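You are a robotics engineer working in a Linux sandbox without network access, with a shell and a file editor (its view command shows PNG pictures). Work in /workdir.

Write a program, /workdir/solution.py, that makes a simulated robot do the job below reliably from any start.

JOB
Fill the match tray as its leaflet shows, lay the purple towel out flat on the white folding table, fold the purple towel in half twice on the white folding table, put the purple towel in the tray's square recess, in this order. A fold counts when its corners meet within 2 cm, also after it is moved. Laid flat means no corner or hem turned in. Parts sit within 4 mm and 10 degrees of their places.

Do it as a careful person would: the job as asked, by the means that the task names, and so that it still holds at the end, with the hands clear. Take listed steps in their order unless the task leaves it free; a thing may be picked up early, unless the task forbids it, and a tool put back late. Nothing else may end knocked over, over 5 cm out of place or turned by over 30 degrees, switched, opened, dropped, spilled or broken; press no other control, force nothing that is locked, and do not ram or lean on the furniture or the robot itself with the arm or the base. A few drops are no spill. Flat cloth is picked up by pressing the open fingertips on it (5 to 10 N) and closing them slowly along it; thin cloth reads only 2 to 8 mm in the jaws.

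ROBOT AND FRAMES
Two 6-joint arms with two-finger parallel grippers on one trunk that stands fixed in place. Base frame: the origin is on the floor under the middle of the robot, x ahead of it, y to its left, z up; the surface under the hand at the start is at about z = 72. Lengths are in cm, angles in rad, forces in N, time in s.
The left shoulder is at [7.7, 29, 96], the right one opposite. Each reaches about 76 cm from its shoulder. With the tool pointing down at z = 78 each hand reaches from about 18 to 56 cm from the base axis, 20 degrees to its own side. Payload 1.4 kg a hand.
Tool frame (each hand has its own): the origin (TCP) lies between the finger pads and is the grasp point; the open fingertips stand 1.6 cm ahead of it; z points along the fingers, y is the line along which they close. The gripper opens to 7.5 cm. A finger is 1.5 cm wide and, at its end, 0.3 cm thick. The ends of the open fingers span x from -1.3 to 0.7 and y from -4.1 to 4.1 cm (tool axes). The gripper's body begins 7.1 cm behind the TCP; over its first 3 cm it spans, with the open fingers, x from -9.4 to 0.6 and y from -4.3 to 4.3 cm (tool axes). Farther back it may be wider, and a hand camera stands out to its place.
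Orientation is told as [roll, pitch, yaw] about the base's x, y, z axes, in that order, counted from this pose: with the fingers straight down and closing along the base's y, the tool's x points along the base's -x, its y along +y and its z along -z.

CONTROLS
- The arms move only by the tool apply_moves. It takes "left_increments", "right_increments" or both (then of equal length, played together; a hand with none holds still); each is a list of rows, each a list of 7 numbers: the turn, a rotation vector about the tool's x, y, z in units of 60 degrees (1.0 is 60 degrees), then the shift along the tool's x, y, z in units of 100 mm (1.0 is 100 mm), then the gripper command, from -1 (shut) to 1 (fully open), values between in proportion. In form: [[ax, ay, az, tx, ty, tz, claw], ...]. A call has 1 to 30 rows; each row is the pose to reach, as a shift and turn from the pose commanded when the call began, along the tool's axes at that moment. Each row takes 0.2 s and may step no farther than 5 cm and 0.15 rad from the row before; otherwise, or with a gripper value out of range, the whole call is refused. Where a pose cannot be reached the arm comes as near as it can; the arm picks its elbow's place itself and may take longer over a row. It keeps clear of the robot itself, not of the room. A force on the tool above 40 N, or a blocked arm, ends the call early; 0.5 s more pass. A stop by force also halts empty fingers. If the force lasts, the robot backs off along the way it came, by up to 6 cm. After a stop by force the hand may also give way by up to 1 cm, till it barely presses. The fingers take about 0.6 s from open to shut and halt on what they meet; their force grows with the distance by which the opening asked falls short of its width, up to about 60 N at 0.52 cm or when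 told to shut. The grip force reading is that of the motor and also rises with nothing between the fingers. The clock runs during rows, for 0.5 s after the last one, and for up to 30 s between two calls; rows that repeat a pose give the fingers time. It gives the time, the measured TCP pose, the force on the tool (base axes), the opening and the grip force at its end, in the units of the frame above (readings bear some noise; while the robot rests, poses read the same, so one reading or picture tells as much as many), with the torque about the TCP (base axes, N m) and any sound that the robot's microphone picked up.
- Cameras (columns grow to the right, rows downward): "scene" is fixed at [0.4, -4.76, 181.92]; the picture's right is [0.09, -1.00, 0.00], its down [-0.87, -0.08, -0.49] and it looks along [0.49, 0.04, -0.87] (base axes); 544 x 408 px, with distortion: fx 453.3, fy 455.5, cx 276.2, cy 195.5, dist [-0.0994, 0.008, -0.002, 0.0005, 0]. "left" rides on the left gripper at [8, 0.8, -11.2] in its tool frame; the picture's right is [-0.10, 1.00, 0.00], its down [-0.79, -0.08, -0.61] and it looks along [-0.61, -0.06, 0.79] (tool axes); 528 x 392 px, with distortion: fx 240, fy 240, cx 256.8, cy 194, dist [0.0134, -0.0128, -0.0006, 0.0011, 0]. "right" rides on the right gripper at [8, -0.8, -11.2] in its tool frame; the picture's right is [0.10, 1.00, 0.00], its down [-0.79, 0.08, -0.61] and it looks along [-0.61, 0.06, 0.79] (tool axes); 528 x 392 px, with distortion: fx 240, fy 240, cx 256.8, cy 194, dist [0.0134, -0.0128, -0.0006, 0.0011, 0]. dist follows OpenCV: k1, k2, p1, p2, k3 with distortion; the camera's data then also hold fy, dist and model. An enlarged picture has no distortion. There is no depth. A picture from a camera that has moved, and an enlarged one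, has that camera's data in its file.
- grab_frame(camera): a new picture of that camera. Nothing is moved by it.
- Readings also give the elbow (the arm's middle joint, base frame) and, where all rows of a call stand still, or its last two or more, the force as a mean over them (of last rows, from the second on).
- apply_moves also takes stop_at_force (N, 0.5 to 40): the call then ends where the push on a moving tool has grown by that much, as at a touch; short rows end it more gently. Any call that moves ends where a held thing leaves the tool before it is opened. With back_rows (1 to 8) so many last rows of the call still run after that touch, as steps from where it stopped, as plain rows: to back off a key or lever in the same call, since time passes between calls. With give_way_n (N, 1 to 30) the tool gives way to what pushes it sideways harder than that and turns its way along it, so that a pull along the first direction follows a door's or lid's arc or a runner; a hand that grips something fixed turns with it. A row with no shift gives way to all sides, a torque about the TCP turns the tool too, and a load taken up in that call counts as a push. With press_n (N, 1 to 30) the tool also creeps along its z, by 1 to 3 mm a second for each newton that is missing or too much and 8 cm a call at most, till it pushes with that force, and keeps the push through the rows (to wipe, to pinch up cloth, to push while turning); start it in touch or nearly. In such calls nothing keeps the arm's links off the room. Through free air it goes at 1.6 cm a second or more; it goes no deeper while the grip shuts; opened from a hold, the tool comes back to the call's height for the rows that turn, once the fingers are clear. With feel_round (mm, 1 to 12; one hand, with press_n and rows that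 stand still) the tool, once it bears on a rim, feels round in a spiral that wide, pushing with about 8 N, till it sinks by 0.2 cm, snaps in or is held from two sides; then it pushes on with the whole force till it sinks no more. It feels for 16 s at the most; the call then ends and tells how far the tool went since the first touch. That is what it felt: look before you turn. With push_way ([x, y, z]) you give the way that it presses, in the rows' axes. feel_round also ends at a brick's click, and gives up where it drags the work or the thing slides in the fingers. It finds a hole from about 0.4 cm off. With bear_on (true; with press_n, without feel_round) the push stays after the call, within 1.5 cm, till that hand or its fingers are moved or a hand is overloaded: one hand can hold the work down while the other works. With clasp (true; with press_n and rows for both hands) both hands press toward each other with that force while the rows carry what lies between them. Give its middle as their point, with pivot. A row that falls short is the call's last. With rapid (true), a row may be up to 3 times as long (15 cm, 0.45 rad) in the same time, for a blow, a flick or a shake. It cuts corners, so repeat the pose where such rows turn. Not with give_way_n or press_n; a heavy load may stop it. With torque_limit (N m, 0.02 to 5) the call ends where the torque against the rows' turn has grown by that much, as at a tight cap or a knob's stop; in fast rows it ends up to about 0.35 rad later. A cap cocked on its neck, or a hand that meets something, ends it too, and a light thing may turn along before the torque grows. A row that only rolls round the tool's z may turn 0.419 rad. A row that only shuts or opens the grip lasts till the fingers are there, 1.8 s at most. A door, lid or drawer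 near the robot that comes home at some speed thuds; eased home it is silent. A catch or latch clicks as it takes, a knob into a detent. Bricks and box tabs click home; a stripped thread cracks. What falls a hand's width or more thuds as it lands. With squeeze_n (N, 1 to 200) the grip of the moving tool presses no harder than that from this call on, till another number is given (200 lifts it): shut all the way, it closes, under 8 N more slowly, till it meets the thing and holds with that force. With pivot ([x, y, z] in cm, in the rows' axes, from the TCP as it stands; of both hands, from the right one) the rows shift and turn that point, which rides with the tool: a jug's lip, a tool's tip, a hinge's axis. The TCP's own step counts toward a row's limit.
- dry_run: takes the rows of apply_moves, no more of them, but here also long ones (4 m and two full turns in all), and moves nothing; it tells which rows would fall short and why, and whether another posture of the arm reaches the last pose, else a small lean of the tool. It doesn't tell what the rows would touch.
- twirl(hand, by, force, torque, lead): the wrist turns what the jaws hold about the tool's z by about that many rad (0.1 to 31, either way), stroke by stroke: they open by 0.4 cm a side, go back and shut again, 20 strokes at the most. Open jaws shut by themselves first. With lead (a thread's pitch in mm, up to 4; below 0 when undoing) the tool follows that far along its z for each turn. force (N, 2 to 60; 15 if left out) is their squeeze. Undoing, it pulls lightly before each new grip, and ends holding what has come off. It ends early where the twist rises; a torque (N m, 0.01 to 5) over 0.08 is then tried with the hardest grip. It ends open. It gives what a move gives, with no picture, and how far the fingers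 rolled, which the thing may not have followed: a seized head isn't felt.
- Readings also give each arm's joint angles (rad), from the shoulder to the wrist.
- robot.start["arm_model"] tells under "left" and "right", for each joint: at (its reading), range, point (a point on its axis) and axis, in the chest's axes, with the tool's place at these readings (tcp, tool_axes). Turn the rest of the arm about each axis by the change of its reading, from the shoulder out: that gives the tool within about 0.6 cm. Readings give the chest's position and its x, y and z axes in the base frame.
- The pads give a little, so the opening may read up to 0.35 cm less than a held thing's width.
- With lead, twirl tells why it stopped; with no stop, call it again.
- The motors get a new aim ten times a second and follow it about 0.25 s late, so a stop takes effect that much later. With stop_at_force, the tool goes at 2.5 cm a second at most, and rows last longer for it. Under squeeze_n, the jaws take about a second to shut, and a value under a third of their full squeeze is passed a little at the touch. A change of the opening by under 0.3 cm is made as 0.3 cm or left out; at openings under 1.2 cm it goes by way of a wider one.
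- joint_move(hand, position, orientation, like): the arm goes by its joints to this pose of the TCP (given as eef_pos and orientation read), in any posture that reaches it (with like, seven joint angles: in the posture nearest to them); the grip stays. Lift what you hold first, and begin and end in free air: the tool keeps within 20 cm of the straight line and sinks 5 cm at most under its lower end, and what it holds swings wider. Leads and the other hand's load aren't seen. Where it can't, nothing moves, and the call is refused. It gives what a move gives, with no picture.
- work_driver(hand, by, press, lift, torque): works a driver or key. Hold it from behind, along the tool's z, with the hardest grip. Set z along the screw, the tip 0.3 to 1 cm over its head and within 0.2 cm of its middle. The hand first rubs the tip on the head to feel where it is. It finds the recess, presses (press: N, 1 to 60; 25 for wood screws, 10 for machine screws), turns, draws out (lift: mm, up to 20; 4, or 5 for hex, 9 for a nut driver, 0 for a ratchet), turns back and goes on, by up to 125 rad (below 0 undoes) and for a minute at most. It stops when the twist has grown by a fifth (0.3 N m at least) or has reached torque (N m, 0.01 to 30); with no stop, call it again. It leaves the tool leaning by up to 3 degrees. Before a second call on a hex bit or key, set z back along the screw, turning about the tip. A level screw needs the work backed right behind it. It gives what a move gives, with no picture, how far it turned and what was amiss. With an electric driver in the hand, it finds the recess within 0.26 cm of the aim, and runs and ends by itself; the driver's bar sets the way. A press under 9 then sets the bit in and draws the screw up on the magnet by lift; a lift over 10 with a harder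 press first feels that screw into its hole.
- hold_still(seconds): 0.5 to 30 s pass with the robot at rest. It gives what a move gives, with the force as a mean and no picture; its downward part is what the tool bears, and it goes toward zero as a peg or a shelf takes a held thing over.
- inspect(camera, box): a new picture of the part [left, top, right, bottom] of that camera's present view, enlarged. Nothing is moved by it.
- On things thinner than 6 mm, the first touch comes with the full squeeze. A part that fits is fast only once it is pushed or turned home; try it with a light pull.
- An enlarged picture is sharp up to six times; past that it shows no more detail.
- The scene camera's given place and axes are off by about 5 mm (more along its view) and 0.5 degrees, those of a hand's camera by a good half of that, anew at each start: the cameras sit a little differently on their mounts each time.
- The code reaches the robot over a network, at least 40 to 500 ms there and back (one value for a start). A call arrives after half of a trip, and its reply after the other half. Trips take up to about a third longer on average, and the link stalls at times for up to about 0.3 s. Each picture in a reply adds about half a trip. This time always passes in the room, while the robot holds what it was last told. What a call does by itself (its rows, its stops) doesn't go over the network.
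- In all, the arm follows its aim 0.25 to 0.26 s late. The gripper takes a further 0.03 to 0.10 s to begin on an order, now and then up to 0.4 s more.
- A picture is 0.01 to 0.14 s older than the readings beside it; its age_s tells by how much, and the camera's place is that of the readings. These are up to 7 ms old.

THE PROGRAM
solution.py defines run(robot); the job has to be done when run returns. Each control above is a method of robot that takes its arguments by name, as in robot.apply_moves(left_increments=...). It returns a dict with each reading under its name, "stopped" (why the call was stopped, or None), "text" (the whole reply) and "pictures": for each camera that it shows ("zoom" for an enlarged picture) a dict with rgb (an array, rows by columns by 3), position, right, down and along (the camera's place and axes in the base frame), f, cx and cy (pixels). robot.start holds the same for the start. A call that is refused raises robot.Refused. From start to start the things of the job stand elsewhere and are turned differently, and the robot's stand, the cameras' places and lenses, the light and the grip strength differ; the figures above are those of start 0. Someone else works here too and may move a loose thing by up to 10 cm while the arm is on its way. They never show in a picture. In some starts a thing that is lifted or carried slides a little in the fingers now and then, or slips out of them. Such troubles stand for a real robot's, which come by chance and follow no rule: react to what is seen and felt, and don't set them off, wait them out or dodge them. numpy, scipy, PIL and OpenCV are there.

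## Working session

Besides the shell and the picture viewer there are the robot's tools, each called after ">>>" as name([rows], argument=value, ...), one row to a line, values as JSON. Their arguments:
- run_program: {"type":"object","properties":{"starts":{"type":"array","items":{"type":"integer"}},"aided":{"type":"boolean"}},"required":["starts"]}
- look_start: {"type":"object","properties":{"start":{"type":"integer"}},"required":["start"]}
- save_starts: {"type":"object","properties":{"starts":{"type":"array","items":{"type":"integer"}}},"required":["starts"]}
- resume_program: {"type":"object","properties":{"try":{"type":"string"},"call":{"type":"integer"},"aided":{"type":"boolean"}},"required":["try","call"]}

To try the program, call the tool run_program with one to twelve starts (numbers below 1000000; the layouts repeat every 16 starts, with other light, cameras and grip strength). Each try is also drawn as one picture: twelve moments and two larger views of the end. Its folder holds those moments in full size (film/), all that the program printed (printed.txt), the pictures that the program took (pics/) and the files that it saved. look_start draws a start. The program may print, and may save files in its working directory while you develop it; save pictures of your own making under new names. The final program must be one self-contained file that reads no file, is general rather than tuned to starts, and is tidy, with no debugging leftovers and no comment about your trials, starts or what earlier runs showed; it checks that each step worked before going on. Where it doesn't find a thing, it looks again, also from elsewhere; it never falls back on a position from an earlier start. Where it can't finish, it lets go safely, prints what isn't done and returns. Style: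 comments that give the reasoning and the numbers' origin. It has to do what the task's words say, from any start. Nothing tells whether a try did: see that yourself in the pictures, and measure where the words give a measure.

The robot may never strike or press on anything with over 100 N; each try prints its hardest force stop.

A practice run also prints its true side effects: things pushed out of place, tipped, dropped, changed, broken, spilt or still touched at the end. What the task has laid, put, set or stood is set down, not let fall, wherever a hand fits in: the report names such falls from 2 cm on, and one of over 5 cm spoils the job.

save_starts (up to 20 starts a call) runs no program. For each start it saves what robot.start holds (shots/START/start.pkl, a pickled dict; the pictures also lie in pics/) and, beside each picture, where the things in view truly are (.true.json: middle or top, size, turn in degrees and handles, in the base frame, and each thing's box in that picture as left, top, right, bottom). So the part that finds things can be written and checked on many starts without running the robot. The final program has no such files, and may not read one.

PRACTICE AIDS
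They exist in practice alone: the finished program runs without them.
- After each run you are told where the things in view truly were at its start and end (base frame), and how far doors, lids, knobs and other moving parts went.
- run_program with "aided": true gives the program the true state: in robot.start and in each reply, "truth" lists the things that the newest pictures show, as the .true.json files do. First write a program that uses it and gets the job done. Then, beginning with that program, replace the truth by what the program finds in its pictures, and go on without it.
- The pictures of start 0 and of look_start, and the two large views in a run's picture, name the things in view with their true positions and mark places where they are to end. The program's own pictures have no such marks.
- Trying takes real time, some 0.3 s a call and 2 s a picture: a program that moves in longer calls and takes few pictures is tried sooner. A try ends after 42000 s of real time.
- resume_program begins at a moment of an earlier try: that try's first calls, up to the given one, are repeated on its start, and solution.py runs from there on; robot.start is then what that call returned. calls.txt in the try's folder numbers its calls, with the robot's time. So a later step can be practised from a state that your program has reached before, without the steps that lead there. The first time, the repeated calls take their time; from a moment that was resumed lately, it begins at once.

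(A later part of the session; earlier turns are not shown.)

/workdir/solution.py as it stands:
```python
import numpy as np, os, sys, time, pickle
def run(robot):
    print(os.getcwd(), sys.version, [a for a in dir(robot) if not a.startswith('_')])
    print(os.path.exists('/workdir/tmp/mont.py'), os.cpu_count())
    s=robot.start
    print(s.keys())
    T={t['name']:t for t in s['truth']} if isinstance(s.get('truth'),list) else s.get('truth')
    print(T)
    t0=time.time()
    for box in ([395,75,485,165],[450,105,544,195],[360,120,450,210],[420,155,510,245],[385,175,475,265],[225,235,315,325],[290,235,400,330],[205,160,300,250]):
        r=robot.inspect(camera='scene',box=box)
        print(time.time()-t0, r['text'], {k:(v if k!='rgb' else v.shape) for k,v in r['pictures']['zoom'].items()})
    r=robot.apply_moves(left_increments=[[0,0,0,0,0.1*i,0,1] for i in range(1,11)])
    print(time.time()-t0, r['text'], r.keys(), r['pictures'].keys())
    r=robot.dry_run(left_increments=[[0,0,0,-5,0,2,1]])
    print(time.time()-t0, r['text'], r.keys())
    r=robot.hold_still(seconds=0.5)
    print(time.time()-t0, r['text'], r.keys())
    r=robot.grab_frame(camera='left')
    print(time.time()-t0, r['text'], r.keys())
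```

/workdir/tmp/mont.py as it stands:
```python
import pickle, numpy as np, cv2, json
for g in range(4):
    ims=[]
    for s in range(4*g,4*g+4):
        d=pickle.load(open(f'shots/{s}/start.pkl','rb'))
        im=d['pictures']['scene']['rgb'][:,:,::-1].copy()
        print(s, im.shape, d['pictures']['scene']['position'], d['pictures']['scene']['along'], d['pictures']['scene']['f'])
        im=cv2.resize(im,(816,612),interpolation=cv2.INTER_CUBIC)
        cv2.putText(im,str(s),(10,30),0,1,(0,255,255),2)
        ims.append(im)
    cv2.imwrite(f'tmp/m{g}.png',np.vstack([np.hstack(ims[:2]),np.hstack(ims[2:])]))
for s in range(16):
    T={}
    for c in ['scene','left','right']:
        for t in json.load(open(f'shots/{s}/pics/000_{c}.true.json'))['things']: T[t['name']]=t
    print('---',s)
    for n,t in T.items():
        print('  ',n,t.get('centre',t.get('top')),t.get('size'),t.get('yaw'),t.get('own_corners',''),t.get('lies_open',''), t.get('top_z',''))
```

```bash
cd /workdir; mkdir -p src
cat > src/base.py <<'E'
import math
import numpy as np
import cv2
from scipy.spatial.transform import Rotation

TABLE = 72.0
DOWN = np.diag([-1.0, 1.0, -1.0])
UP = np.array([0.0, 0.0, 1.0])
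SIDES = ('left', 'right')


def unit(v):
    v = np.asarray(v, float)
    return v / max(np.linalg.norm(v), 1e-9)


def wrap(a, period=2 * math.pi):
    return (a + period / 2) % period - period / 2


def rot(vector):
    return Rotation.from_rotvec(np.array(vector, float)).as_matrix()


def rotvec(matrix):
    return Rotation.from_matrix(matrix).as_rotvec()


def attitude(yaw, tilt=0.0, roll=0.0):
    return Rotation.from_euler('xyz', [roll, -tilt, yaw]).as_matrix() @ DOWN


SHOULDER = {'left': np.array([6.0, 30.0, 96.0]), 'right': np.array([6.0, -30.0, 96.0])}
UPPER, FORE, FORE_BEND, WRIST, HAND, HAND_OFFSET = 26.4, 25.23, 0.2403, 7.4, 16.63, 4.4
LIMITS = np.array([[-2.5, 2.5], [-1.535, 2.059], [0.035, 3.054], [-1.535, 1.535], [-1.535, 1.535], [-2.059, 2.059]])


def joints(side, p, R):
    """Joint angles, stretch (1 = straight arm), elbow and wrist for a tool pose."""
    x, z = R[:, 0], R[:, 2]
    w = p - HAND_OFFSET * x - HAND * z - SHOULDER[side]
    q1 = math.atan2(w[1], w[0])
    out = np.array([math.cos(q1), math.sin(q1), 0.0])
    across = np.array([-out[1], out[0], 0.0])
    pitch = math.atan2(z @ out, z[2]) % (2 * math.pi)
    swing = math.asin(np.clip(z @ across, -1, 1))
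    r = w @ out - 2.0 - WRIST * math.sin(pitch)
    h = w[2] - WRIST * math.cos(pitch)
    d = math.hypot(r, h)
    bend = math.acos(np.clip((d * d - UPPER ** 2 - FORE ** 2) / (2 * UPPER * FORE), -1, 1))
    q2 = math.atan2(r, h) - math.atan2(FORE * math.sin(bend), UPPER + FORE * math.cos(bend))
    q3 = bend + FORE_BEND
    axis = out * math.cos(pitch) - UP * math.sin(pitch)
    roll = math.atan2(np.cross(axis, x) @ z, axis @ x)
    q = np.array([q1, q2, q3, wrap(pitch - q2 - q3), swing, roll])
    base = SHOULDER[side] + 2.0 * out
    elbow = base + UPPER * (out * math.sin(q2) + UP * math.cos(q2))
    return q, d / (UPPER + FORE), elbow, base + r * out + h * UP


def slack(side, p, R):
    """How far (rad) the pose is from the nearest joint limit or the straight arm; below 0 it is out of reach."""
    q, stretch = joints(side, p, R)[:2]
    return min((q - LIMITS[:, 0]).min(), (LIMITS[:, 1] - q).min(), (0.995 - stretch) * 8)


class View:
    def __init__(self, picture):
        self.rgb = picture['rgb']
        self.c = np.array(picture['position'], float)
        u, _, v = np.linalg.svd(np.array([picture['right'], picture['down'], picture['along']], float).T)
        self.R = u @ v
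        self.K = np.array([[picture['f'], 0, picture['cx']], [0, picture.get('fy', picture['f']), picture['cy']], [0, 0, 1.0]])
        self.dist = np.array(picture.get('dist', np.zeros(5)), float)

    def project(self, points):
        q = (np.asarray(points, float) - self.c) @ self.R
        depth = np.maximum(q[..., 2], 0.5)
        x, y = q[..., 0] / depth, q[..., 1] / depth
        if self.dist.any():
            k1, k2, p1, p2, k3 = self.dist
            r2 = np.minimum(x * x + y * y, 2.2)
            g = 1 + r2 * (k1 + r2 * (k2 + r2 * k3))
            x, y = x * g + 2 * p1 * x * y + p2 * (r2 + 2 * x * x), y * g + p1 * (r2 + 2 * y * y) + 2 * p2 * x * y
        return np.stack([self.K[0, 0] * x + self.K[0, 2], self.K[1, 1] * y + self.K[1, 2]], -1)

    def rays(self, pixels):
        pixels = np.asarray(pixels, float)
        n = cv2.undistortPoints(pixels.reshape(-1, 1, 2), self.K, self.dist)[:, 0]
        d = np.c_[n, np.ones(len(n))] @ self.R.T
        return (d / np.linalg.norm(d, axis=1, keepdims=True)).reshape(pixels.shape[:-1] + (3,))

    def on_plane(self, pixels, z):
        d = self.rays(pixels)
        return self.c + d * ((z - self.c[2]) / d[..., 2])[..., None]
E
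cat > tmp/k2.py <<'E'
exec(open('src/base.py').read())
import pickle,json
np.set_printoptions(precision=3,suppress=True,linewidth=160)
for s in range(3):
  d=pickle.load(open(f'shots/{s}/start.pkl','rb'))
  for h in SIDES:
    R=Rotation.from_euler('xyz',d[h+'_orientation']).as_matrix()@DOWN
    print(joints(h,np.array(d[h+'_eef_pos']),R)[:3],d[h+'_joint angles'],d[h+'_elbow'])
    v=View(d['pictures'][h]); print('  mount',(v.c-d[h+'_eef_pos'])@R,(R.T@v.R).T.ravel(),v.K.ravel()[[0,2,4,5]],v.dist)
for z in (73.6,76,85,95,105):
  for t in (0,10,20,30,40,50,60):
    ok=[r for r in np.arange(0,80,.5) if slack('right',np.array([6+r,-30,z]),attitude(0,math.radians(t)))>0.02]
    print(z,t,(ok[0],ok[-1]) if ok else None,end=' | ')
  print()
# rectify the tray from the zoom
im=cv2.imread('runs/003_start9/pics/007_zoom.png'); p=json.load(open('runs/003_start9/pics/007_zoom.json'));p['rgb']=im
v=View(p)
xs=np.arange(38,60,.025);ys=np.arange(-16,-44,-.025)
X,Y=np.meshgrid(xs,ys)
uv=v.project(np.stack([X,Y,np.full_like(X,73.8)],-1)).astype('f4')
o=cv2.remap(im,uv[...,0],uv[...,1],cv2.INTER_CUBIC)
cv2.imwrite('tmp/a.png',o)
E
python3 tmp/k2.py | sed 's/np.float64//g'
```

```text
(array([-0.513,  0.22 ,  1.527,  1.385,  0.011, -0.508]), 0.8003367164782528, array([ 12.762,  26.188, 121.763])) [0.513, 0.22, 0.0, 1.527, 1.386, 1.581, 0.508] [12.8, 26.19, 121.81]
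  mount [  7.909   0.765 -11.088] [-0.098  0.995 -0.    -0.788 -0.077 -0.611 -0.608 -0.06   0.791] [240.  256.8 240.  194. ] [ 0.013 -0.013 -0.001  0.001  0.   ]
(array([0.306, 0.275, 1.678, 1.173, 0.012, 0.304]), 0.7527607040929607, array([ 14.739, -27.239, 121.409])) [0.305, 0.276, 0.0, 1.677, 1.173, 1.559, 0.305] [14.8, -27.19, 121.4]
  mount [  8.029  -0.706 -11.14 ] [ 0.096  0.995 -0.002 -0.788  0.075 -0.611 -0.608  0.06   0.791] [240.  256.8 240.  194. ] [ 0.013 -0.013 -0.001  0.001  0.   ]
(array([-0.564,  0.313,  1.626,  1.19 , -0.01 , -0.559]), 0.7694589279461815, array([ 14.557,  24.593, 121.119])) [0.562, 0.312, 0.0, 1.628, 1.189, 1.559, 0.557] [14.51, 24.62, 121.08]
  mount [  8.07    0.873 -11.085] [-0.098  0.995  0.001 -0.787 -0.077 -0.613 -0.61  -0.061  0.79 ] [240.  256.8 240.  194. ] [ 0.013 -0.013 -0.001  0.001  0.   ]
(array([0.23 , 0.404, 1.507, 1.223, 0.013, 0.228]), 0.8062149557803011, array([ 18.047, -27.177, 120.277])) [0.229, 0.403, 0.0, 1.508, 1.222, 1.559, 0.229] [17.99, -27.2, 120.3]
  mount [  7.967  -0.888 -11.123] [ 0.097  0.995 -0.001 -0.786  0.076 -0.613 -0.61   0.06   0.79 ] [240.  256.8 240.  194. ] [ 0.013 -0.013 -0.001  0.001  0.   ]
(array([ 0.046, -0.158,  1.813,  1.469,  0.013,  0.048]), 0.706720497616777, array([  3.85 ,  29.9  , 122.071])) [-0.047, -0.159, 0.0, 1.813, 1.47, 1.583, -0.049] [3.81, 29.9, 122.1]
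  mount [  7.954   0.809 -11.087] [-0.097  0.995  0.001 -0.787 -0.076 -0.613 -0.61  -0.06   0.79 ] [240.  256.8 240.  194. ] [ 0.013 -0.013 -0.001  0.001  0.   ]
(array([0.884, 0.52 , 1.333, 1.278, 0.009, 0.879]), 0.8544238976659514, array([ 15.582, -18.309, 118.911])) [0.883, 0.52, 0.0, 1.333, 1.278, 1.562, 0.88] [15.59, -18.3, 118.89]
  mount [  8.085  -0.764 -11.142] [ 0.097  0.995  0.    -0.787  0.077 -0.612 -0.609  0.059  0.791] [240.  256.8 240.  194. ] [ 0.013 -0.013 -0.001  0.001  0.   ]
73.6 0 ((6.5), (48.5)) | 73.6 10 ((11.0), (53.0)) | 73.6 20 ((15.0), (57.0)) | 73.6 30 ((19.5), (61.0)) | 73.6 40 ((23.5), (65.0)) | 73.6 50 ((26.0), (68.5)) | 73.6 60 ((34.5), (71.0)) | 
76 0 ((6.0), (48.5)) | 76 10 ((10.0), (52.5)) | 76 20 ((14.5), (57.0)) | 76 30 ((19.0), (61.0)) | 76 40 ((23.0), (65.0)) | 76 50 ((27.0), (68.5)) | 76 60 ((32.0), (71.5)) | 
85 0 ((0.0), (47.0)) | 85 10 ((0.0), (51.0)) | 85 20 ((2.5), (55.5)) | 85 30 ((7.0), (60.0)) | 85 40 ((11.5), (64.0)) | 85 50 ((22.5), (68.0)) | 85 60 ((28.5), (71.5)) | 
95 0 ((3.5), (41.0)) | 95 10 ((3.5), (47.0)) | 95 20 ((3.5), (51.5)) | 95 30 ((5.0), (56.0)) | 95 40 ((7.5), (61.0)) | 95 50 ((10.5), (65.5)) | 95 60 ((16.0), (69.5)) | 
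105 0 None | 105 10 ((16.0), (35.0)) | 105 20 ((11.0), (44.5)) | 105 30 ((8.5), (50.0)) | 105 40 ((7.5), (55.0)) | 105 50 ((10.0), (60.5)) | 105 60 ((12.5), (65.0)) | 
```

View /workdir/tmp/a.png

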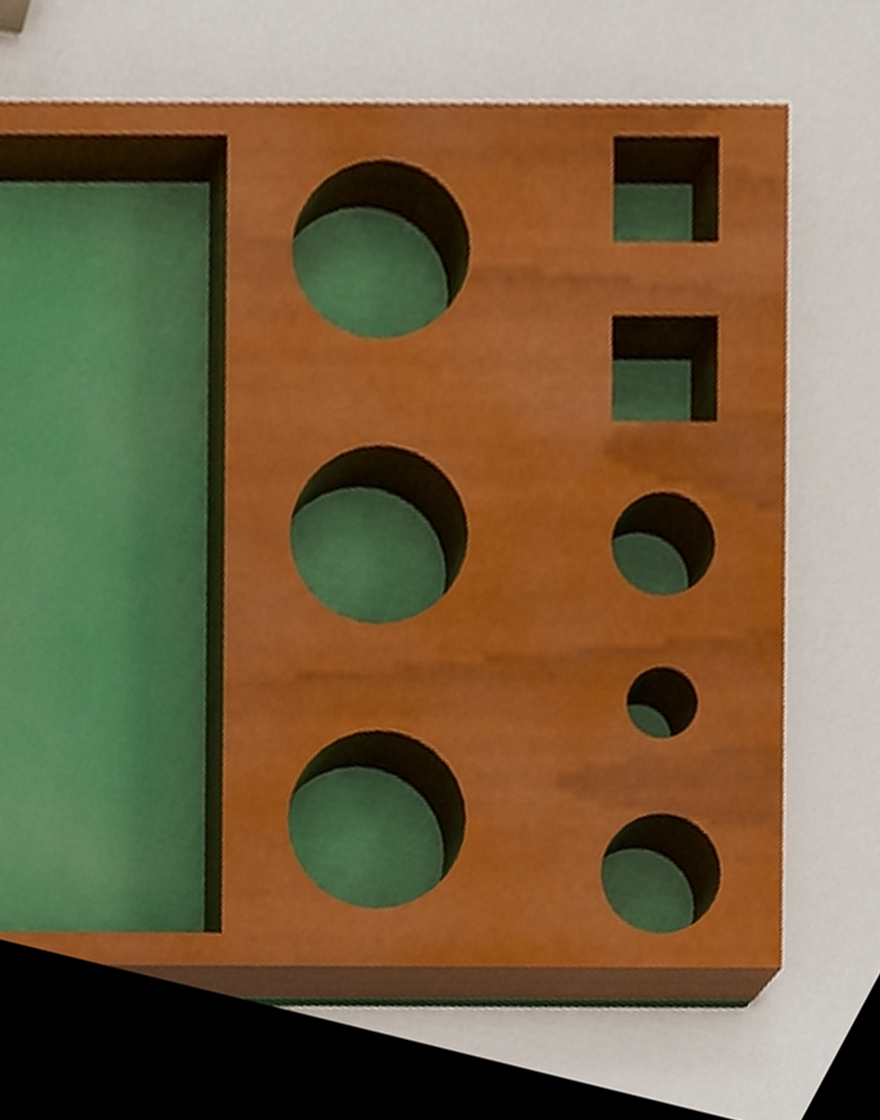

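```bash
cd /workdir; cat > src/dev.py <<'E'
import pickle, time, sys
class Dev:
    """development rig: logs everything"""
    def __init__(s, robot):
        s.robot=robot; s.r=robot.start; s.log=[]; s.grip={'left':1.0,'right':1.0}; s.t0=time.time()
    def take(s,r):
        if 'left_eef_pos' in r: s.r=r
        return r
    def pose(s,h):
        return np.array(s.r[h+'_eef_pos'],float), Rotation.from_euler('xyz',s.r[h+'_orientation']).as_matrix()@DOWN
    def rows(s,h,p,R,g,n):
        p0,R0=s.pose(h); d=R0.T@(np.array(p,float)-p0); w=rotvec(R0.T@R)
        out=[]
        for i in range(1,n+1):
            t=i/n; t=0.5*t+0.5*t*t*(3-2*t)
            out.append([*(w*t/(math.pi/3)),*(d*t/10),g])
        return [[float(x) for x in r] for r in out]
    def move(s,step=3.5,n=None,settle=0,**kw):
        tg={h:kw.pop(h) for h in SIDES if h in kw}
        N=1
        for h,t in tg.items():
            p0,R0=s.pose(h)
            N=max(N,math.ceil(np.linalg.norm(np.array(t[0])-p0)/step),math.ceil(np.linalg.norm(rotvec(R0.T@t[1]))/0.11))
            if len(t)>2: s.grip[h]=t[2]
        N=min(30,max(N,n or 1))
        a={h+'_increments':s.rows(h,t[0],t[1],s.grip[h],N) for h,t in tg.items()}
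        r=s.take(s.robot.apply_moves(**a,**kw))
        if r['stopped']: print('stopped:',r['stopped'])
        for i in range(settle): r=s.move(**{h:t[:2] for h,t in tg.items()})
        return r
    def jaws(s,n=3,**kw):
        a={}
        for h in SIDES:
            if h in kw: s.grip[h]=kw.pop(h); a[h+'_increments']=[[0,0,0,0,0,0,s.grip[h]]]*n
        return s.take(s.robot.apply_moves(**a,**kw))
    def snap(s,cam,box=None,tag=''):
        r=s.robot.inspect(camera=cam,box=[int(b) for b in box]) if box is not None else s.robot.grab_frame(camera=cam)
        p=r['pictures']['zoom' if box is not None else cam]
        s.log.append(dict(cam=cam,tag=tag,pic=p,read={k:v for k,v in s.r.items() if k not in('pictures','text','truth')},truth=r.get('truth')))
        s.truth={t['name']:t for t in r.get('truth') or []}
        return View(p)
    def save(s):
        pickle.dump(s.log,open('log.pkl','wb'))
    def say(s,h,tag=''):
        r=s.r; print(f"{tag} t={r['time']} real={time.time()-s.t0:.0f} {h} p={r[h+'_eef_pos']} o={r[h+'_orientation']} F={r[h+'_ft_force']} gap={r[h+'_finger_gap']} gf={r[h+'_gripper_force']}")
np.set_printoptions(precision=2,suppress=True,linewidth=160)
E
cat > tmp/e1.py <<'E'
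def run(robot):
    d=Dev(robot)
    T={t['name']:t for t in robot.start['truth']}
    c=np.array(T['wooden match tray']['centre'])
    print(c, time.time())
    rad=math.radians
    d.move(left=([25,35,98],attitude(0)))
    poses=[(0,0,88,0,0),(6,0,88,0,0),(12,0,88,0,15),(14,0,82,0,15),(14,7,82,0,15),(14,-7,82,0,15),(14,0,82,0,15),(14,0,82,0,30),(14,0,82,0,5),
           (8,0,84,80,0),(8,0,84,-80,0),(8,0,84,40,10),(0,0,84,0,0),(-6,0,84,0,0),(0,8,92,-20,0),(0,-8,92,20,0),(5,14,88,-10,10),(0,0,88,0,0),(0,0,88,0,-15)]
    for dx,dy,z,yaw,tilt in poses:
        p=np.array([c[0]+dx,c[1]+dy,z]);R=attitude(rad(yaw),rad(tilt))
        d.move(right=(p,R))
        e1=d.pose('right')[0]-p; w1=rotvec(d.pose('right')[1]@R.T)
        d.move(right=(p,R))
        print('err',e1,np.degrees(w1),d.pose('right')[0]-p,np.degrees(rotvec(d.pose('right')[1]@R.T)),'F',d.r['right_ft_force'],'t',d.r['time'],round(time.time()-d.t0))
        d.snap('right',tag='pose')
    p=np.array([c[0]+14,c[1],82]);R=attitude(0,rad(15))
    d.move(right=(p,R),settle=1)
    for ax in range(3):
      for st in (.1,.1,.1,-.1,-.1,-.1,.3,-.3):
        p0,R0=d.pose('right'); q=p0.copy(); q[ax]+=st
        d.move(right=(q,R0)); print(ax,st,d.pose('right')[0]-p0,end=' ; ')
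      print()
    d.move(left=([35,35,80],attitude(0)),settle=1)
    for g in (1,0,-0.5,-1):
        d.jaws(left=g); d.say('left')
        d.snap('left',tag='jaws'); d.snap('left',[150,120,370,284],tag='jawz')
    d.save(); print(time.time())
E
cat > build.sh <<'E'
#!/bin/bash
# usage: build.sh files...
cat "$@" > /workdir/solution.py
E
chmod +x build.sh; ./build.sh src/base.py src/dev.py tmp/e1.py
```

```text
(no output)
```

>>> run_program(starts=[0,3,9], aided=true)

```text
start 0: the program ran to its end; ended at 119 s after 98 calls; force stops 0; side effects: none; picture: runs/004_start0/film.png
truly, at the start (base frame, cm): red match ball middle [26.0, -6.0, 75.8], turned -90.0 degrees; yellow match ball middle [34.0, -6.0, 75.8], turned -90.0 degrees; white match ball middle [45.7, -13.1, 75.1], turned 39.0 degrees; blue match chalk middle [39.4, 4.0, 73.3], turned 36.0 degrees; green match chalk middle [32.9, 8.9, 73.3], turned 24.0 degrees; sand shot timer middle [45.0, 11.8, 74.5], turned -7.0 degrees; capped tip pick middle [35.3, -14.7, 74.1], turned 19.0 degrees; round tip shaper middle [51.2, 8.2, 73.5], turned -161.0 degrees; purple towel middle [57.7, -1.8, 74.1], its own corners [[52.9, -2.4, 72.4], [56.5, -10.9, 72.5], [62.8, -9.4, 72.3], [62.6, 9.3, 72.8]], 36% lying open; white folding table top [54.0, 30.0, 72.0], turned -90.0 degrees; tray's square recess top [33.0, -29.9, 72.4], turned -90.0 degrees; wooden match tray middle [39.5, -29.9, 72.9], turned -90.0 degrees; black ball rest middle [34.0, -6.0, 72.6], turned -90.0 degrees; match tray leaflet middle [78.1, -19.8, 85.3], turned -91.0 degrees
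truly, at the end (base frame, cm): red match ball middle [26.0, -6.0, 75.8], turned -90.0 degrees; yellow match ball middle [34.0, -6.0, 75.8], turned -90.0 degrees; white match ball middle [45.7, -13.1, 75.1], turned 39.0 degrees; blue match chalk middle [39.4, 4.0, 73.3], turned 36.0 degrees; green match chalk middle [32.9, 8.9, 73.3], turned 24.0 degrees; sand shot timer middle [45.0, 11.8, 74.5], turned -7.0 degrees; capped tip pick middle [35.3, -14.7, 74.1], turned 19.0 degrees; round tip shaper middle [51.2, 8.2, 73.5], turned -161.0 degrees; purple towel middle [57.7, -1.8, 74.1], its own corners [[52.9, -2.4, 72.4], [56.5, -10.9, 72.5], [62.8, -9.4, 72.3], [62.6, 9.3, 72.8]], 36% lying open; white folding table top [54.0, 30.0, 72.0], turned -90.0 degrees; tray's square recess top [33.0, -29.9, 72.4], turned -90.0 degrees; wooden match tray middle [39.5, -29.9, 72.9], turned -90.0 degrees; match tray leaflet middle [78.1, -19.8, 85.3], turned -91.0 degrees; green t-shirt middle [36.9, 62.0, 75.5], its own corners (two of the hem, then the upper outer ends) [[28.8, 62.5, 72.2], [36.4, 64.3, 72.1], [38.5, 52.2, 72.1], [30.8, 69.3, 72.3]], the middle of its top edge [46.1, 56.7, 72.2], 17% lying open; black ball rest middle [34.0, -6.0, 72.6], turned -90.0 degrees
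[2.5, 0.2, -0.4] t 23.6 55
err [-0.14 -0.01 -0.12] [-0.1   0.26 -0.06] [-0.16 -0.03 -0.14] [-0.15  0.26 -0.09] F [1.2, 0.0, -0.7] t 26.7 62
err [ 0.45 -0.07  1.25] [-0.51 -2.28  0.12] [ 0.14  0.06 -0.04] [-0.23  0.02 -0.02] F [1.6, 0.2, 1.2] t 30.0 72
err [-0.52 -0.11 -0.82] [ 0.32  2.39 -0.88] [0.08 0.05 0.05] [ 0.5  -0.49  0.1 ] F [1.8, 0.8, 0.1] t 35.2 87
err [-0.08  0.36  0.03] [-0.11 -0.02  1.28] [ 0.   -0.06 -0.02] [-0.23 -0.04 -0.1 ] F [-1.2, 0.1, -0.7] t 42.9 105
err [ 0.07 -0.5  -0.03] [-0.47  0.39 -1.29] [-0.09 -0.02  0.  ] [-0.42  0.06 -0.06] F [2.0, -0.8, -0.5] t 49.4 121
err [ 0.47  0.57 -0.11] [ 1.45 -1.19  1.45] [-0.06  0.04  0.01] [ 0.   -0.11  0.  ] F [0.8, -0.8, -0.4] t 53.3 130
err [-0.13 -0.09  0.27] [ 0.12  0.69 -0.12] [-0.06 -0.05  0.03] [-0.17  0.17 -0.11] F [0.9, -1.1, -0.9] t 56.2 137
err [-0.08 -0.27  0.19] [ 0.23 -1.37 -0.22] [0.09 0.09 0.07] [-0.27 -0.08  0.12] F [-0.6, -1.0, -0.6] t 59.6 145
err [ 0.05  0.26 -0.16] [-0.54  0.66 -0.52] [-0.13 -0.19 -0.13] [-0.34  0.61 -0.29] F [2.1, 0.3, -0.3] t 63.7 155
err [-0.73 -0.1   0.74] [ 0.69 -0.32  0.73] [ 0.23  0.12 -0.05] [ 0.22 -0.36  0.14] F [-1.6, -1.6, -0.4] t 67.5 165
err [ 0.43 -0.06 -0.46] [-1.38 -0.39 -0.81] [-0.02 -0.01 -0.01] [0.11 0.29 0.29] F [2.5, 0.3, 0.2] t 71.2 173
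err [-0.12  0.02  0.61] [ 0.22 -0.96  0.23] [-0.02  0.   -0.03] [0.11 0.18 0.26] F [-2.0, 0.1, -0.6] t 74.3 180
0 0.1 [-0.03 -0.02 -0.15] ; 0 0.1 [ 0.08  0.01 -0.11] ; 0 0.1 [ 0.11 -0.03 -0.02] ; 0 -0.1 [0.04 0.   0.03] ; 0 -0.1 [ 0.    0.   -0.02] ; 0 -0.1 [ 0.04 -0.04  0.02] ; 0 0.3 [ 0.    0.   -0.12] ; 0 -0.3 [ 0.   -0.01 -0.02] ; 
1 0.1 [-0.01  0.03 -0.03] ; 1 0.1 [0.   0.03 0.02] ; 1 0.1 [ 0.    0.04 -0.01] ; 1 -0.1 [ 0.   -0.06 -0.01] ; 1 -0.1 [-0.02 -0.05  0.01] ; 1 -0.1 [ 0.   -0.01 -0.01] ; 1 0.3 [-0.01  0.14  0.02] ; 1 -0.3 [-0.01 -0.13 -0.04] ; 
2 0.1 [ 0.01 -0.02  0.04] ; 2 0.1 [-0.02  0.03 -0.04] ; 2 0.1 [0.   0.01 0.02] ; 2 -0.1 [ 0.    0.   -0.01] ; 2 -0.1 [ 0.   -0.05 -0.02] ; 2 -0.1 [-0.01  0.   -0.01] ; 2 0.3 [0.   0.03 0.04] ; 2 -0.3 [ 0.   -0.04 -0.06] ; 
 t=109.0 real=265 left p=[35.27, 34.95, 80.02] o=[0.0, -0.007, 0.0] F=[-0.7, 0.0, -0.5] gap=7.5 gf=0.1
 t=111.7 real=272 left p=[35.36, 34.95, 79.98] o=[0.0, -0.007, 0.005] F=[-1.7, -0.7, -0.1] gap=3.79 gf=0.0
 t=114.5 real=279 left p=[35.38, 34.96, 79.98] o=[0.0, -0.007, 0.003] F=[0.0, 0.5, 0.0] gap=1.91 gf=0.1
 t=117.3 real=286 left p=[35.39, 34.96, 79.98] o=[0.0, -0.009, 0.003] F=[-0.8, -0.6, 0.3] gap=0.0 gf=46.0
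1798626453.4307847

start 3: the program ran to its end; ended at 83 s after 98 calls; force stops 0; side effects: none; picture: runs/004_start3/film.png
truly, at the start (base frame, cm): red match ball middle [21.0, 4.0, 75.8], turned -90.0 degrees; yellow match ball middle [29.0, 4.0, 75.8], turned -90.0 degrees; white match ball middle [26.0, 20.7, 75.1], turned 10.0 degrees; blue match chalk middle [17.5, -4.0, 73.3], turned -117.0 degrees; green match chalk middle [56.3, -2.7, 73.3], turned -47.0 degrees; sand shot timer middle [56.0, 22.7, 74.5], turned -58.0 degrees; capped tip pick middle [22.6, -2.6, 74.1], turned 118.0 degrees; round tip shaper middle [36.6, 11.9, 73.5], turned 70.0 degrees; purple towel middle [54.8, 10.0, 73.9], its own corners [[48.2, 9.1, 72.3], [53.5, 2.0, 72.4], [57.9, 1.8, 72.6], [60.2, 23.8, 72.8]], 39% lying open; white folding table top [49.0, 40.0, 72.0], turned -90.0 degrees; tray's square recess top [28.0, -19.9, 72.4], turned -90.0 degrees; black ball rest middle [29.0, 4.0, 72.6], turned -90.0 degrees; wooden match tray middle [34.5, -19.9, 72.9], turned -90.0 degrees; match tray leaflet middle [74.0, -10.8, 85.3], turned -92.0 degrees
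truly, at the end (base frame, cm): red match ball middle [21.0, 4.0, 75.8], turned -90.0 degrees; yellow match ball middle [29.0, 4.0, 75.8], turned -90.0 degrees; white match ball middle [26.0, 20.7, 75.1], turned 10.0 degrees; blue match chalk middle [17.5, -4.0, 73.3], turned -117.0 degrees; green match chalk middle [56.3, -2.7, 73.3], turned -47.0 degrees; sand shot timer middle [56.0, 22.7, 74.5], turned -58.0 degrees; capped tip pick middle [22.6, -2.6, 74.1], turned 118.0 degrees; round tip shaper middle [36.6, 11.9, 73.5], turned 70.0 degrees; purple towel middle [54.8, 10.0, 73.9], its own corners [[48.2, 9.1, 72.3], [53.5, 2.0, 72.4], [57.9, 1.8, 72.6], [60.2, 23.8, 72.8]], 39% lying open; white folding table top [49.0, 40.0, 72.0], turned -90.0 degrees; tray's square recess top [28.0, -19.9, 72.4], turned -90.0 degrees; wooden match tray middle [34.5, -19.9, 72.9], turned -90.0 degrees; match tray leaflet middle [74.0, -10.8, 85.3], turned -92.0 degrees; black ball rest middle [29.0, 4.0, 72.6], turned -90.0 degrees; green t-shirt middle [31.9, 72.0, 75.5], its own corners (two of the hem, then the upper outer ends) [[23.8, 72.5, 72.2], [31.4, 74.3, 72.1], [33.5, 62.2, 72.1], [25.8, 79.3, 72.3]], the middle of its top edge [41.1, 66.7, 72.2], 17% lying open
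  0.22] F [-0.5, -0.3, 0.3] t 16.2 42
err [ 0.02 -0.15 -0.6 ] [-0.35  1.81 -0.31] [-0.1   0.13 -0.12] [-0.1  -0.02 -0.06] F [1.0, 0.2, -0.1] t 18.3 47
err [0.18 0.11 0.94] [-0.51 -2.28 -0.06] [ 0.04  0.06 -0.01] [ 0.    0.3  -0.23] F [-2.5, -0.2, -0.4] t 20.6 53
err [-0.12 -0.38 -0.6 ] [-0.25  1.56 -0.31] [-0.13 -0.01  0.06] [0.42 0.1  0.21] F [1.4, 0.2, -0.5] t 24.6 64
err [-0.04  0.35 -0.14] [0.37 0.18 0.7 ] [-0.04  0.13  0.07] [ 0.05 -0.28  0.3 ] F [1.8, 0.9, 0.6] t 31.1 80
err [ 0.22 -0.57 -0.02] [-0.92 -0.12 -1.52] [ 0.07 -0.03 -0.01] [-0.14 -0.01 -0.14] F [-0.1, 0.0, -0.8] t 36.7 92
err [ 0.08  0.24 -0.02] [ 1.32 -0.62  1.21] [-0.14  0.09 -0.03] [0.4 0.  0. ] F [-0.2, 0.4, -0.6] t 39.5 99
err [-0.1   0.06  0.27] [-0.4   0.86 -0.28] [-0.04 -0.01 -0.01] [-0.17  0.11 -0.11] F [1.5, 0.1, 0.8] t 41.3 104
err [-0.06 -0.42  0.45] [ 0.19 -1.16  0.18] [-0.12  0.08 -0.04] [-0.09  0.09 -0.17] F [-1.5, -1.2, -0.7] t 43.6 110
err [ 0.    0.31 -0.42] [-0.58  0.76 -0.12] [ 0.16 -0.11 -0.02] [-0.27 -0.1   0.05] F [0.6, 0.0, 0.0] t 46.4 118
err [-0.14 -0.25  0.68] [ 1.1  -0.57  0.59] [ 0.19  0.08 -0.05] [ 0.32 -0.14 -0.14] F [-0.3, -0.1, -0.3] t 49.2 125
err [ 0.21  0.38 -0.21] [-1.61 -0.16 -0.52] [0.07 0.03 0.  ] [-0.    0.29  0.06] F [1.5, 0.7, 0.1] t 51.6 132
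err [-0.44 -0.23  0.42] [ 0.28 -0.96  0.04] [ 0.07 -0.05 -0.02] [ 0.06 -0.22  0.1 ] F [-1.8, -0.2, 0.4] t 53.6 137
0 0.1 [-0.07 -0.06 -0.27] ; 0 0.1 [ 0.02 -0.05 -0.05] ; 0 0.1 [ 0.01 -0.1  -0.2 ] ; 0 -0.1 [0.01 0.01 0.01] ; 0 -0.1 [ 0.   -0.01  0.03] ; 0 -0.1 [-0.01  0.02 -0.02] ; 0 0.3 [ 0.   -0.03 -0.03] ; 0 -0.3 [0.01 0.   0.05] ; 
1 0.1 [-0.03  0.11 -0.03] ; 1 0.1 [-0.01  0.03 -0.01] ; 1 0.1 [-0.03  0.08  0.  ] ; 1 -0.1 [ 0.03 -0.11  0.01] ; 1 -0.1 [ 0.   -0.05  0.  ] ; 1 -0.1 [-0.1  -0.09 -0.07] ; 1 0.3 [-0.06  0.19 -0.06] ; 1 -0.3 [-0.06 -0.19 -0.06] ; 
2 0.1 [-0.01  0.01 -0.01] ; 2 0.1 [ 0.   -0.01  0.01] ; 2 0.1 [0.   0.01 0.  ] ; 2 -0.1 [0.   0.01 0.  ] ; 2 -0.1 [ 0.   -0.02 -0.01] ; 2 -0.1 [ 0.01  0.02 -0.01] ; 2 0.3 [-0.01  0.06  0.04] ; 2 -0.3 [ 0.01 -0.03 -0.04] ; 
 t=77.9 real=199 left p=[35.1, 34.95, 79.87] o=[0.0, -0.007, 0.0] F=[-0.4, -0.1, 0.9] gap=7.5 gf=0.0
 t=79.4 real=205 left p=[35.11, 34.94, 79.87] o=[0.002, -0.007, -0.002] F=[-0.6, 0.3, 1.3] gap=3.81 gf=0.0
 t=81.0 real=209 left p=[35.12, 34.94, 79.84] o=[0.0, -0.007, -0.002] F=[-1.9, 0.3, -1.2] gap=1.9 gf=0.0
 t=82.5 real=213 left p=[35.15, 34.94, 79.84] o=[0.002, -0.005, -0.002] F=[-1.4, 0.0, 0.1] gap=0.0 gf=45.3
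1798626378.294534

start 9: the program ran to its end; ended at 106 s after 98 calls; force stops 0; side effects: none; picture: runs/004_start9/film.png
truly, at the start (base frame, cm): red match ball middle [24.0, -3.4, 75.8], turned -90.0 degrees; yellow match ball middle [32.0, -3.4, 75.8], turned -90.0 degrees; white match ball middle [40.0, -3.3, 75.8], turned -90.0 degrees; blue match chalk middle [26.5, -10.1, 73.3], turned -87.0 degrees; green match chalk middle [36.9, -14.8, 73.3], turned 81.0 degrees; sand shot timer middle [49.4, 9.6, 74.5], turned 91.0 degrees; capped tip pick middle [33.2, 3.6, 74.1], turned -157.0 degrees; round tip shaper middle [59.8, -11.4, 73.5], turned -91.0 degrees; purple towel middle [57.7, -1.8, 74.1], its own corners [[52.9, -2.4, 72.4], [56.5, -10.9, 72.5], [62.8, -9.4, 72.3], [62.6, 9.3, 72.8]], 36% lying open; white folding table top [54.0, 30.0, 72.0], turned -90.0 degrees; tray's square recess top [33.0, -29.9, 72.4], turned -90.0 degrees; black ball rest middle [32.0, -3.4, 72.6], turned -90.0 degrees; wooden match tray middle [39.5, -29.9, 72.9], turned -90.0 degrees
truly, at the end (base frame, cm): red match ball middle [24.0, -3.4, 75.8], turned -90.0 degrees; yellow match ball middle [32.0, -3.4, 75.8], turned -90.0 degrees; white match ball middle [40.0, -3.3, 75.8], turned -90.0 degrees; blue match chalk middle [26.5, -10.1, 73.3], turned -87.0 degrees; green match chalk middle [36.9, -14.8, 73.3], turned 81.0 degrees; sand shot timer middle [49.4, 9.6, 74.5], turned 91.0 degrees; capped tip pick middle [33.2, 3.6, 74.1], turned -157.0 degrees; round tip shaper middle [59.8, -11.4, 73.5], turned -91.0 degrees; purple towel middle [57.7, -1.8, 74.1], its own corners [[52.9, -2.4, 72.4], [56.5, -10.9, 72.5], [62.8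, -9.4, 72.3], [62.6, 9.3, 72.8]], 36% lying open; tray's square recess top [33.0, -29.9, 72.4], turned -90.0 degrees; wooden match tray middle [39.5, -29.9, 72.9], turned -90.0 degrees; match tray leaflet middle [77.5, -21.4, 85.3], turned -90.0 degrees; green t-shirt middle [36.9, 62.0, 75.5], its own corners (two of the hem, then the upper outer ends) [[28.8, 62.5, 72.2], [36.4, 64.3, 72.1], [38.5, 52.2, 72.1], [30.8, 69.3, 72.3]], the middle of its top edge [46.1, 56.7, 72.2], 17% lying open; black ball rest middle [32.0, -3.4, 72.6], turned -90.0 degrees
[-0.23  0.02 -0.53] [-0.    0.5   0.11] F [2.4, -0.8, -0.6] t 21.9 54
err [ 0.11 -0.03  0.23] [-0.05 -0.31 -0.14] [-0.03 -0.1   0.06] [-0.1  -0.08 -0.17] F [1.7, -0.4, -0.1] t 24.5 63
err [ 0.31 -0.02  1.18] [-0.28 -1.7   0.09] [ 0.09 -0.15 -0.14] [-0.23 -0.21 -0.19] F [-3.5, 0.5, 0.2] t 27.5 70
err [-0.35  0.05 -0.84] [ 0.25  1.99 -0.7 ] [-0.2   0.11  0.04] [ 0.49  0.15 -0.07] F [1.7, 0.4, 0.1] t 32.2 81
err [0.1  0.29 0.  ] [0.   0.   1.68] [-0.02  0.05  0.02] [0.   0.   0.19] F [1.8, 0.8, -0.1] t 39.5 97
err [ 0.   -0.6  -0.11] [-0.8  -0.09 -1.96] [0.05 0.01 0.01] [-0.09 -0.33 -0.06] F [1.1, 0.7, -0.3] t 45.7 112
err [0.5  0.38 0.03] [ 0.99 -0.9   1.5 ] [0.01 0.11 0.01] [0.17 0.   0.23] F [1.2, 0.3, -0.7] t 49.2 123
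err [-0.37 -0.11  0.33] [-0.4   0.86 -0.28] [-0.17 -0.12  0.11] [-0.23  0.12 -0.23] F [0.9, 0.3, 0.7] t 51.7 130
err [-0.09 -0.02  0.3 ] [ 0.24 -1.67 -0.16] [ 0.15  0.03 -0.07] [-0.03  0.25 -0.23] F [-2.1, 0.4, -0.9] t 54.6 137
err [-0.04  0.25 -0.3 ] [-0.33  0.91  0.11] [-0.01 -0.14 -0.18] [-0.23  0.65 -0.18] F [-0.2, -0.1, -1.9] t 58.1 146
err [-0.26 -0.15  0.89] [ 0.58 -0.59  0.61] [ 0.06 -0.06  0.04] [-0.   -0.03 -0.08] F [1.2, 0.6, 0.5] t 61.6 155
err [ 0.67  0.21 -0.62] [-1.09 -0.62 -0.58] [-0.08 -0.03  0.01] [0.4 0.  0. ] F [1.1, 0.0, 0.2] t 64.7 162
err [-0.29 -0.05  0.58] [ 0.22 -0.39  0.06] [-0.04  0.07  0.01] [0.11 0.07 0.26] F [-2.2, -0.8, -1.0] t 67.4 169
0 0.1 [-0.09 -0.03 -0.36] ; 0 0.1 [ 0.04  0.03 -0.16] ; 0 0.1 [0.14 0.06 0.06] ; 0 -0.1 [ 0.   -0.03 -0.04] ; 0 -0.1 [0.   0.01 0.01] ; 0 -0.1 [-0.13  0.02 -0.09] ; 0 0.3 [ 0.03 -0.02 -0.01] ; 0 -0.3 [-0.01 -0.04  0.02] ; 
1 0.1 [-0.01  0.07 -0.02] ; 1 0.1 [0.   0.04 0.  ] ; 1 0.1 [-0.01  0.08 -0.02] ; 1 -0.1 [0.01 0.03 0.01] ; 1 -0.1 [-0.01 -0.12 -0.02] ; 1 -0.1 [-0.02 -0.08  0.  ] ; 1 0.3 [0.02 0.17 0.  ] ; 1 -0.3 [-0.03 -0.22 -0.03] ; 
2 0.1 [0.01 0.04 0.02] ; 2 0.1 [0.   0.01 0.  ] ; 2 0.1 [0.   0.   0.01] ; 2 -0.1 [ 0.   -0.01 -0.02] ; 2 -0.1 [0. 0. 0.] ; 2 -0.1 [0.01 0.05 0.  ] ; 2 0.3 [ 0.01 -0.03  0.05] ; 2 -0.3 [-0.06 -0.05 -0.06] ; 
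 t=97.9 real=251 left p=[35.16, 34.93, 79.85] o=[0.002, -0.002, 0.0] F=[-0.6, -0.2, 0.1] gap=7.49 gf=0.2
 t=100.2 real=258 left p=[35.24, 34.94, 79.84] o=[0.0, -0.004, 0.002] F=[-1.0, -0.1, -0.1] gap=3.8 gf=0.1
 t=102.6 real=264 left p=[35.28, 34.9, 79.84] o=[0.002, -0.005, 0.0] F=[-0.9, 0.5, -0.1] gap=1.9 gf=0.1
 t=104.9 real=270 left p=[35.29, 34.89, 79.83] o=[0.002, -0.005, 0.005] F=[-0.7, -0.7, -0.1] gap=0.0 gf=45.6
1798626432.2629936
```

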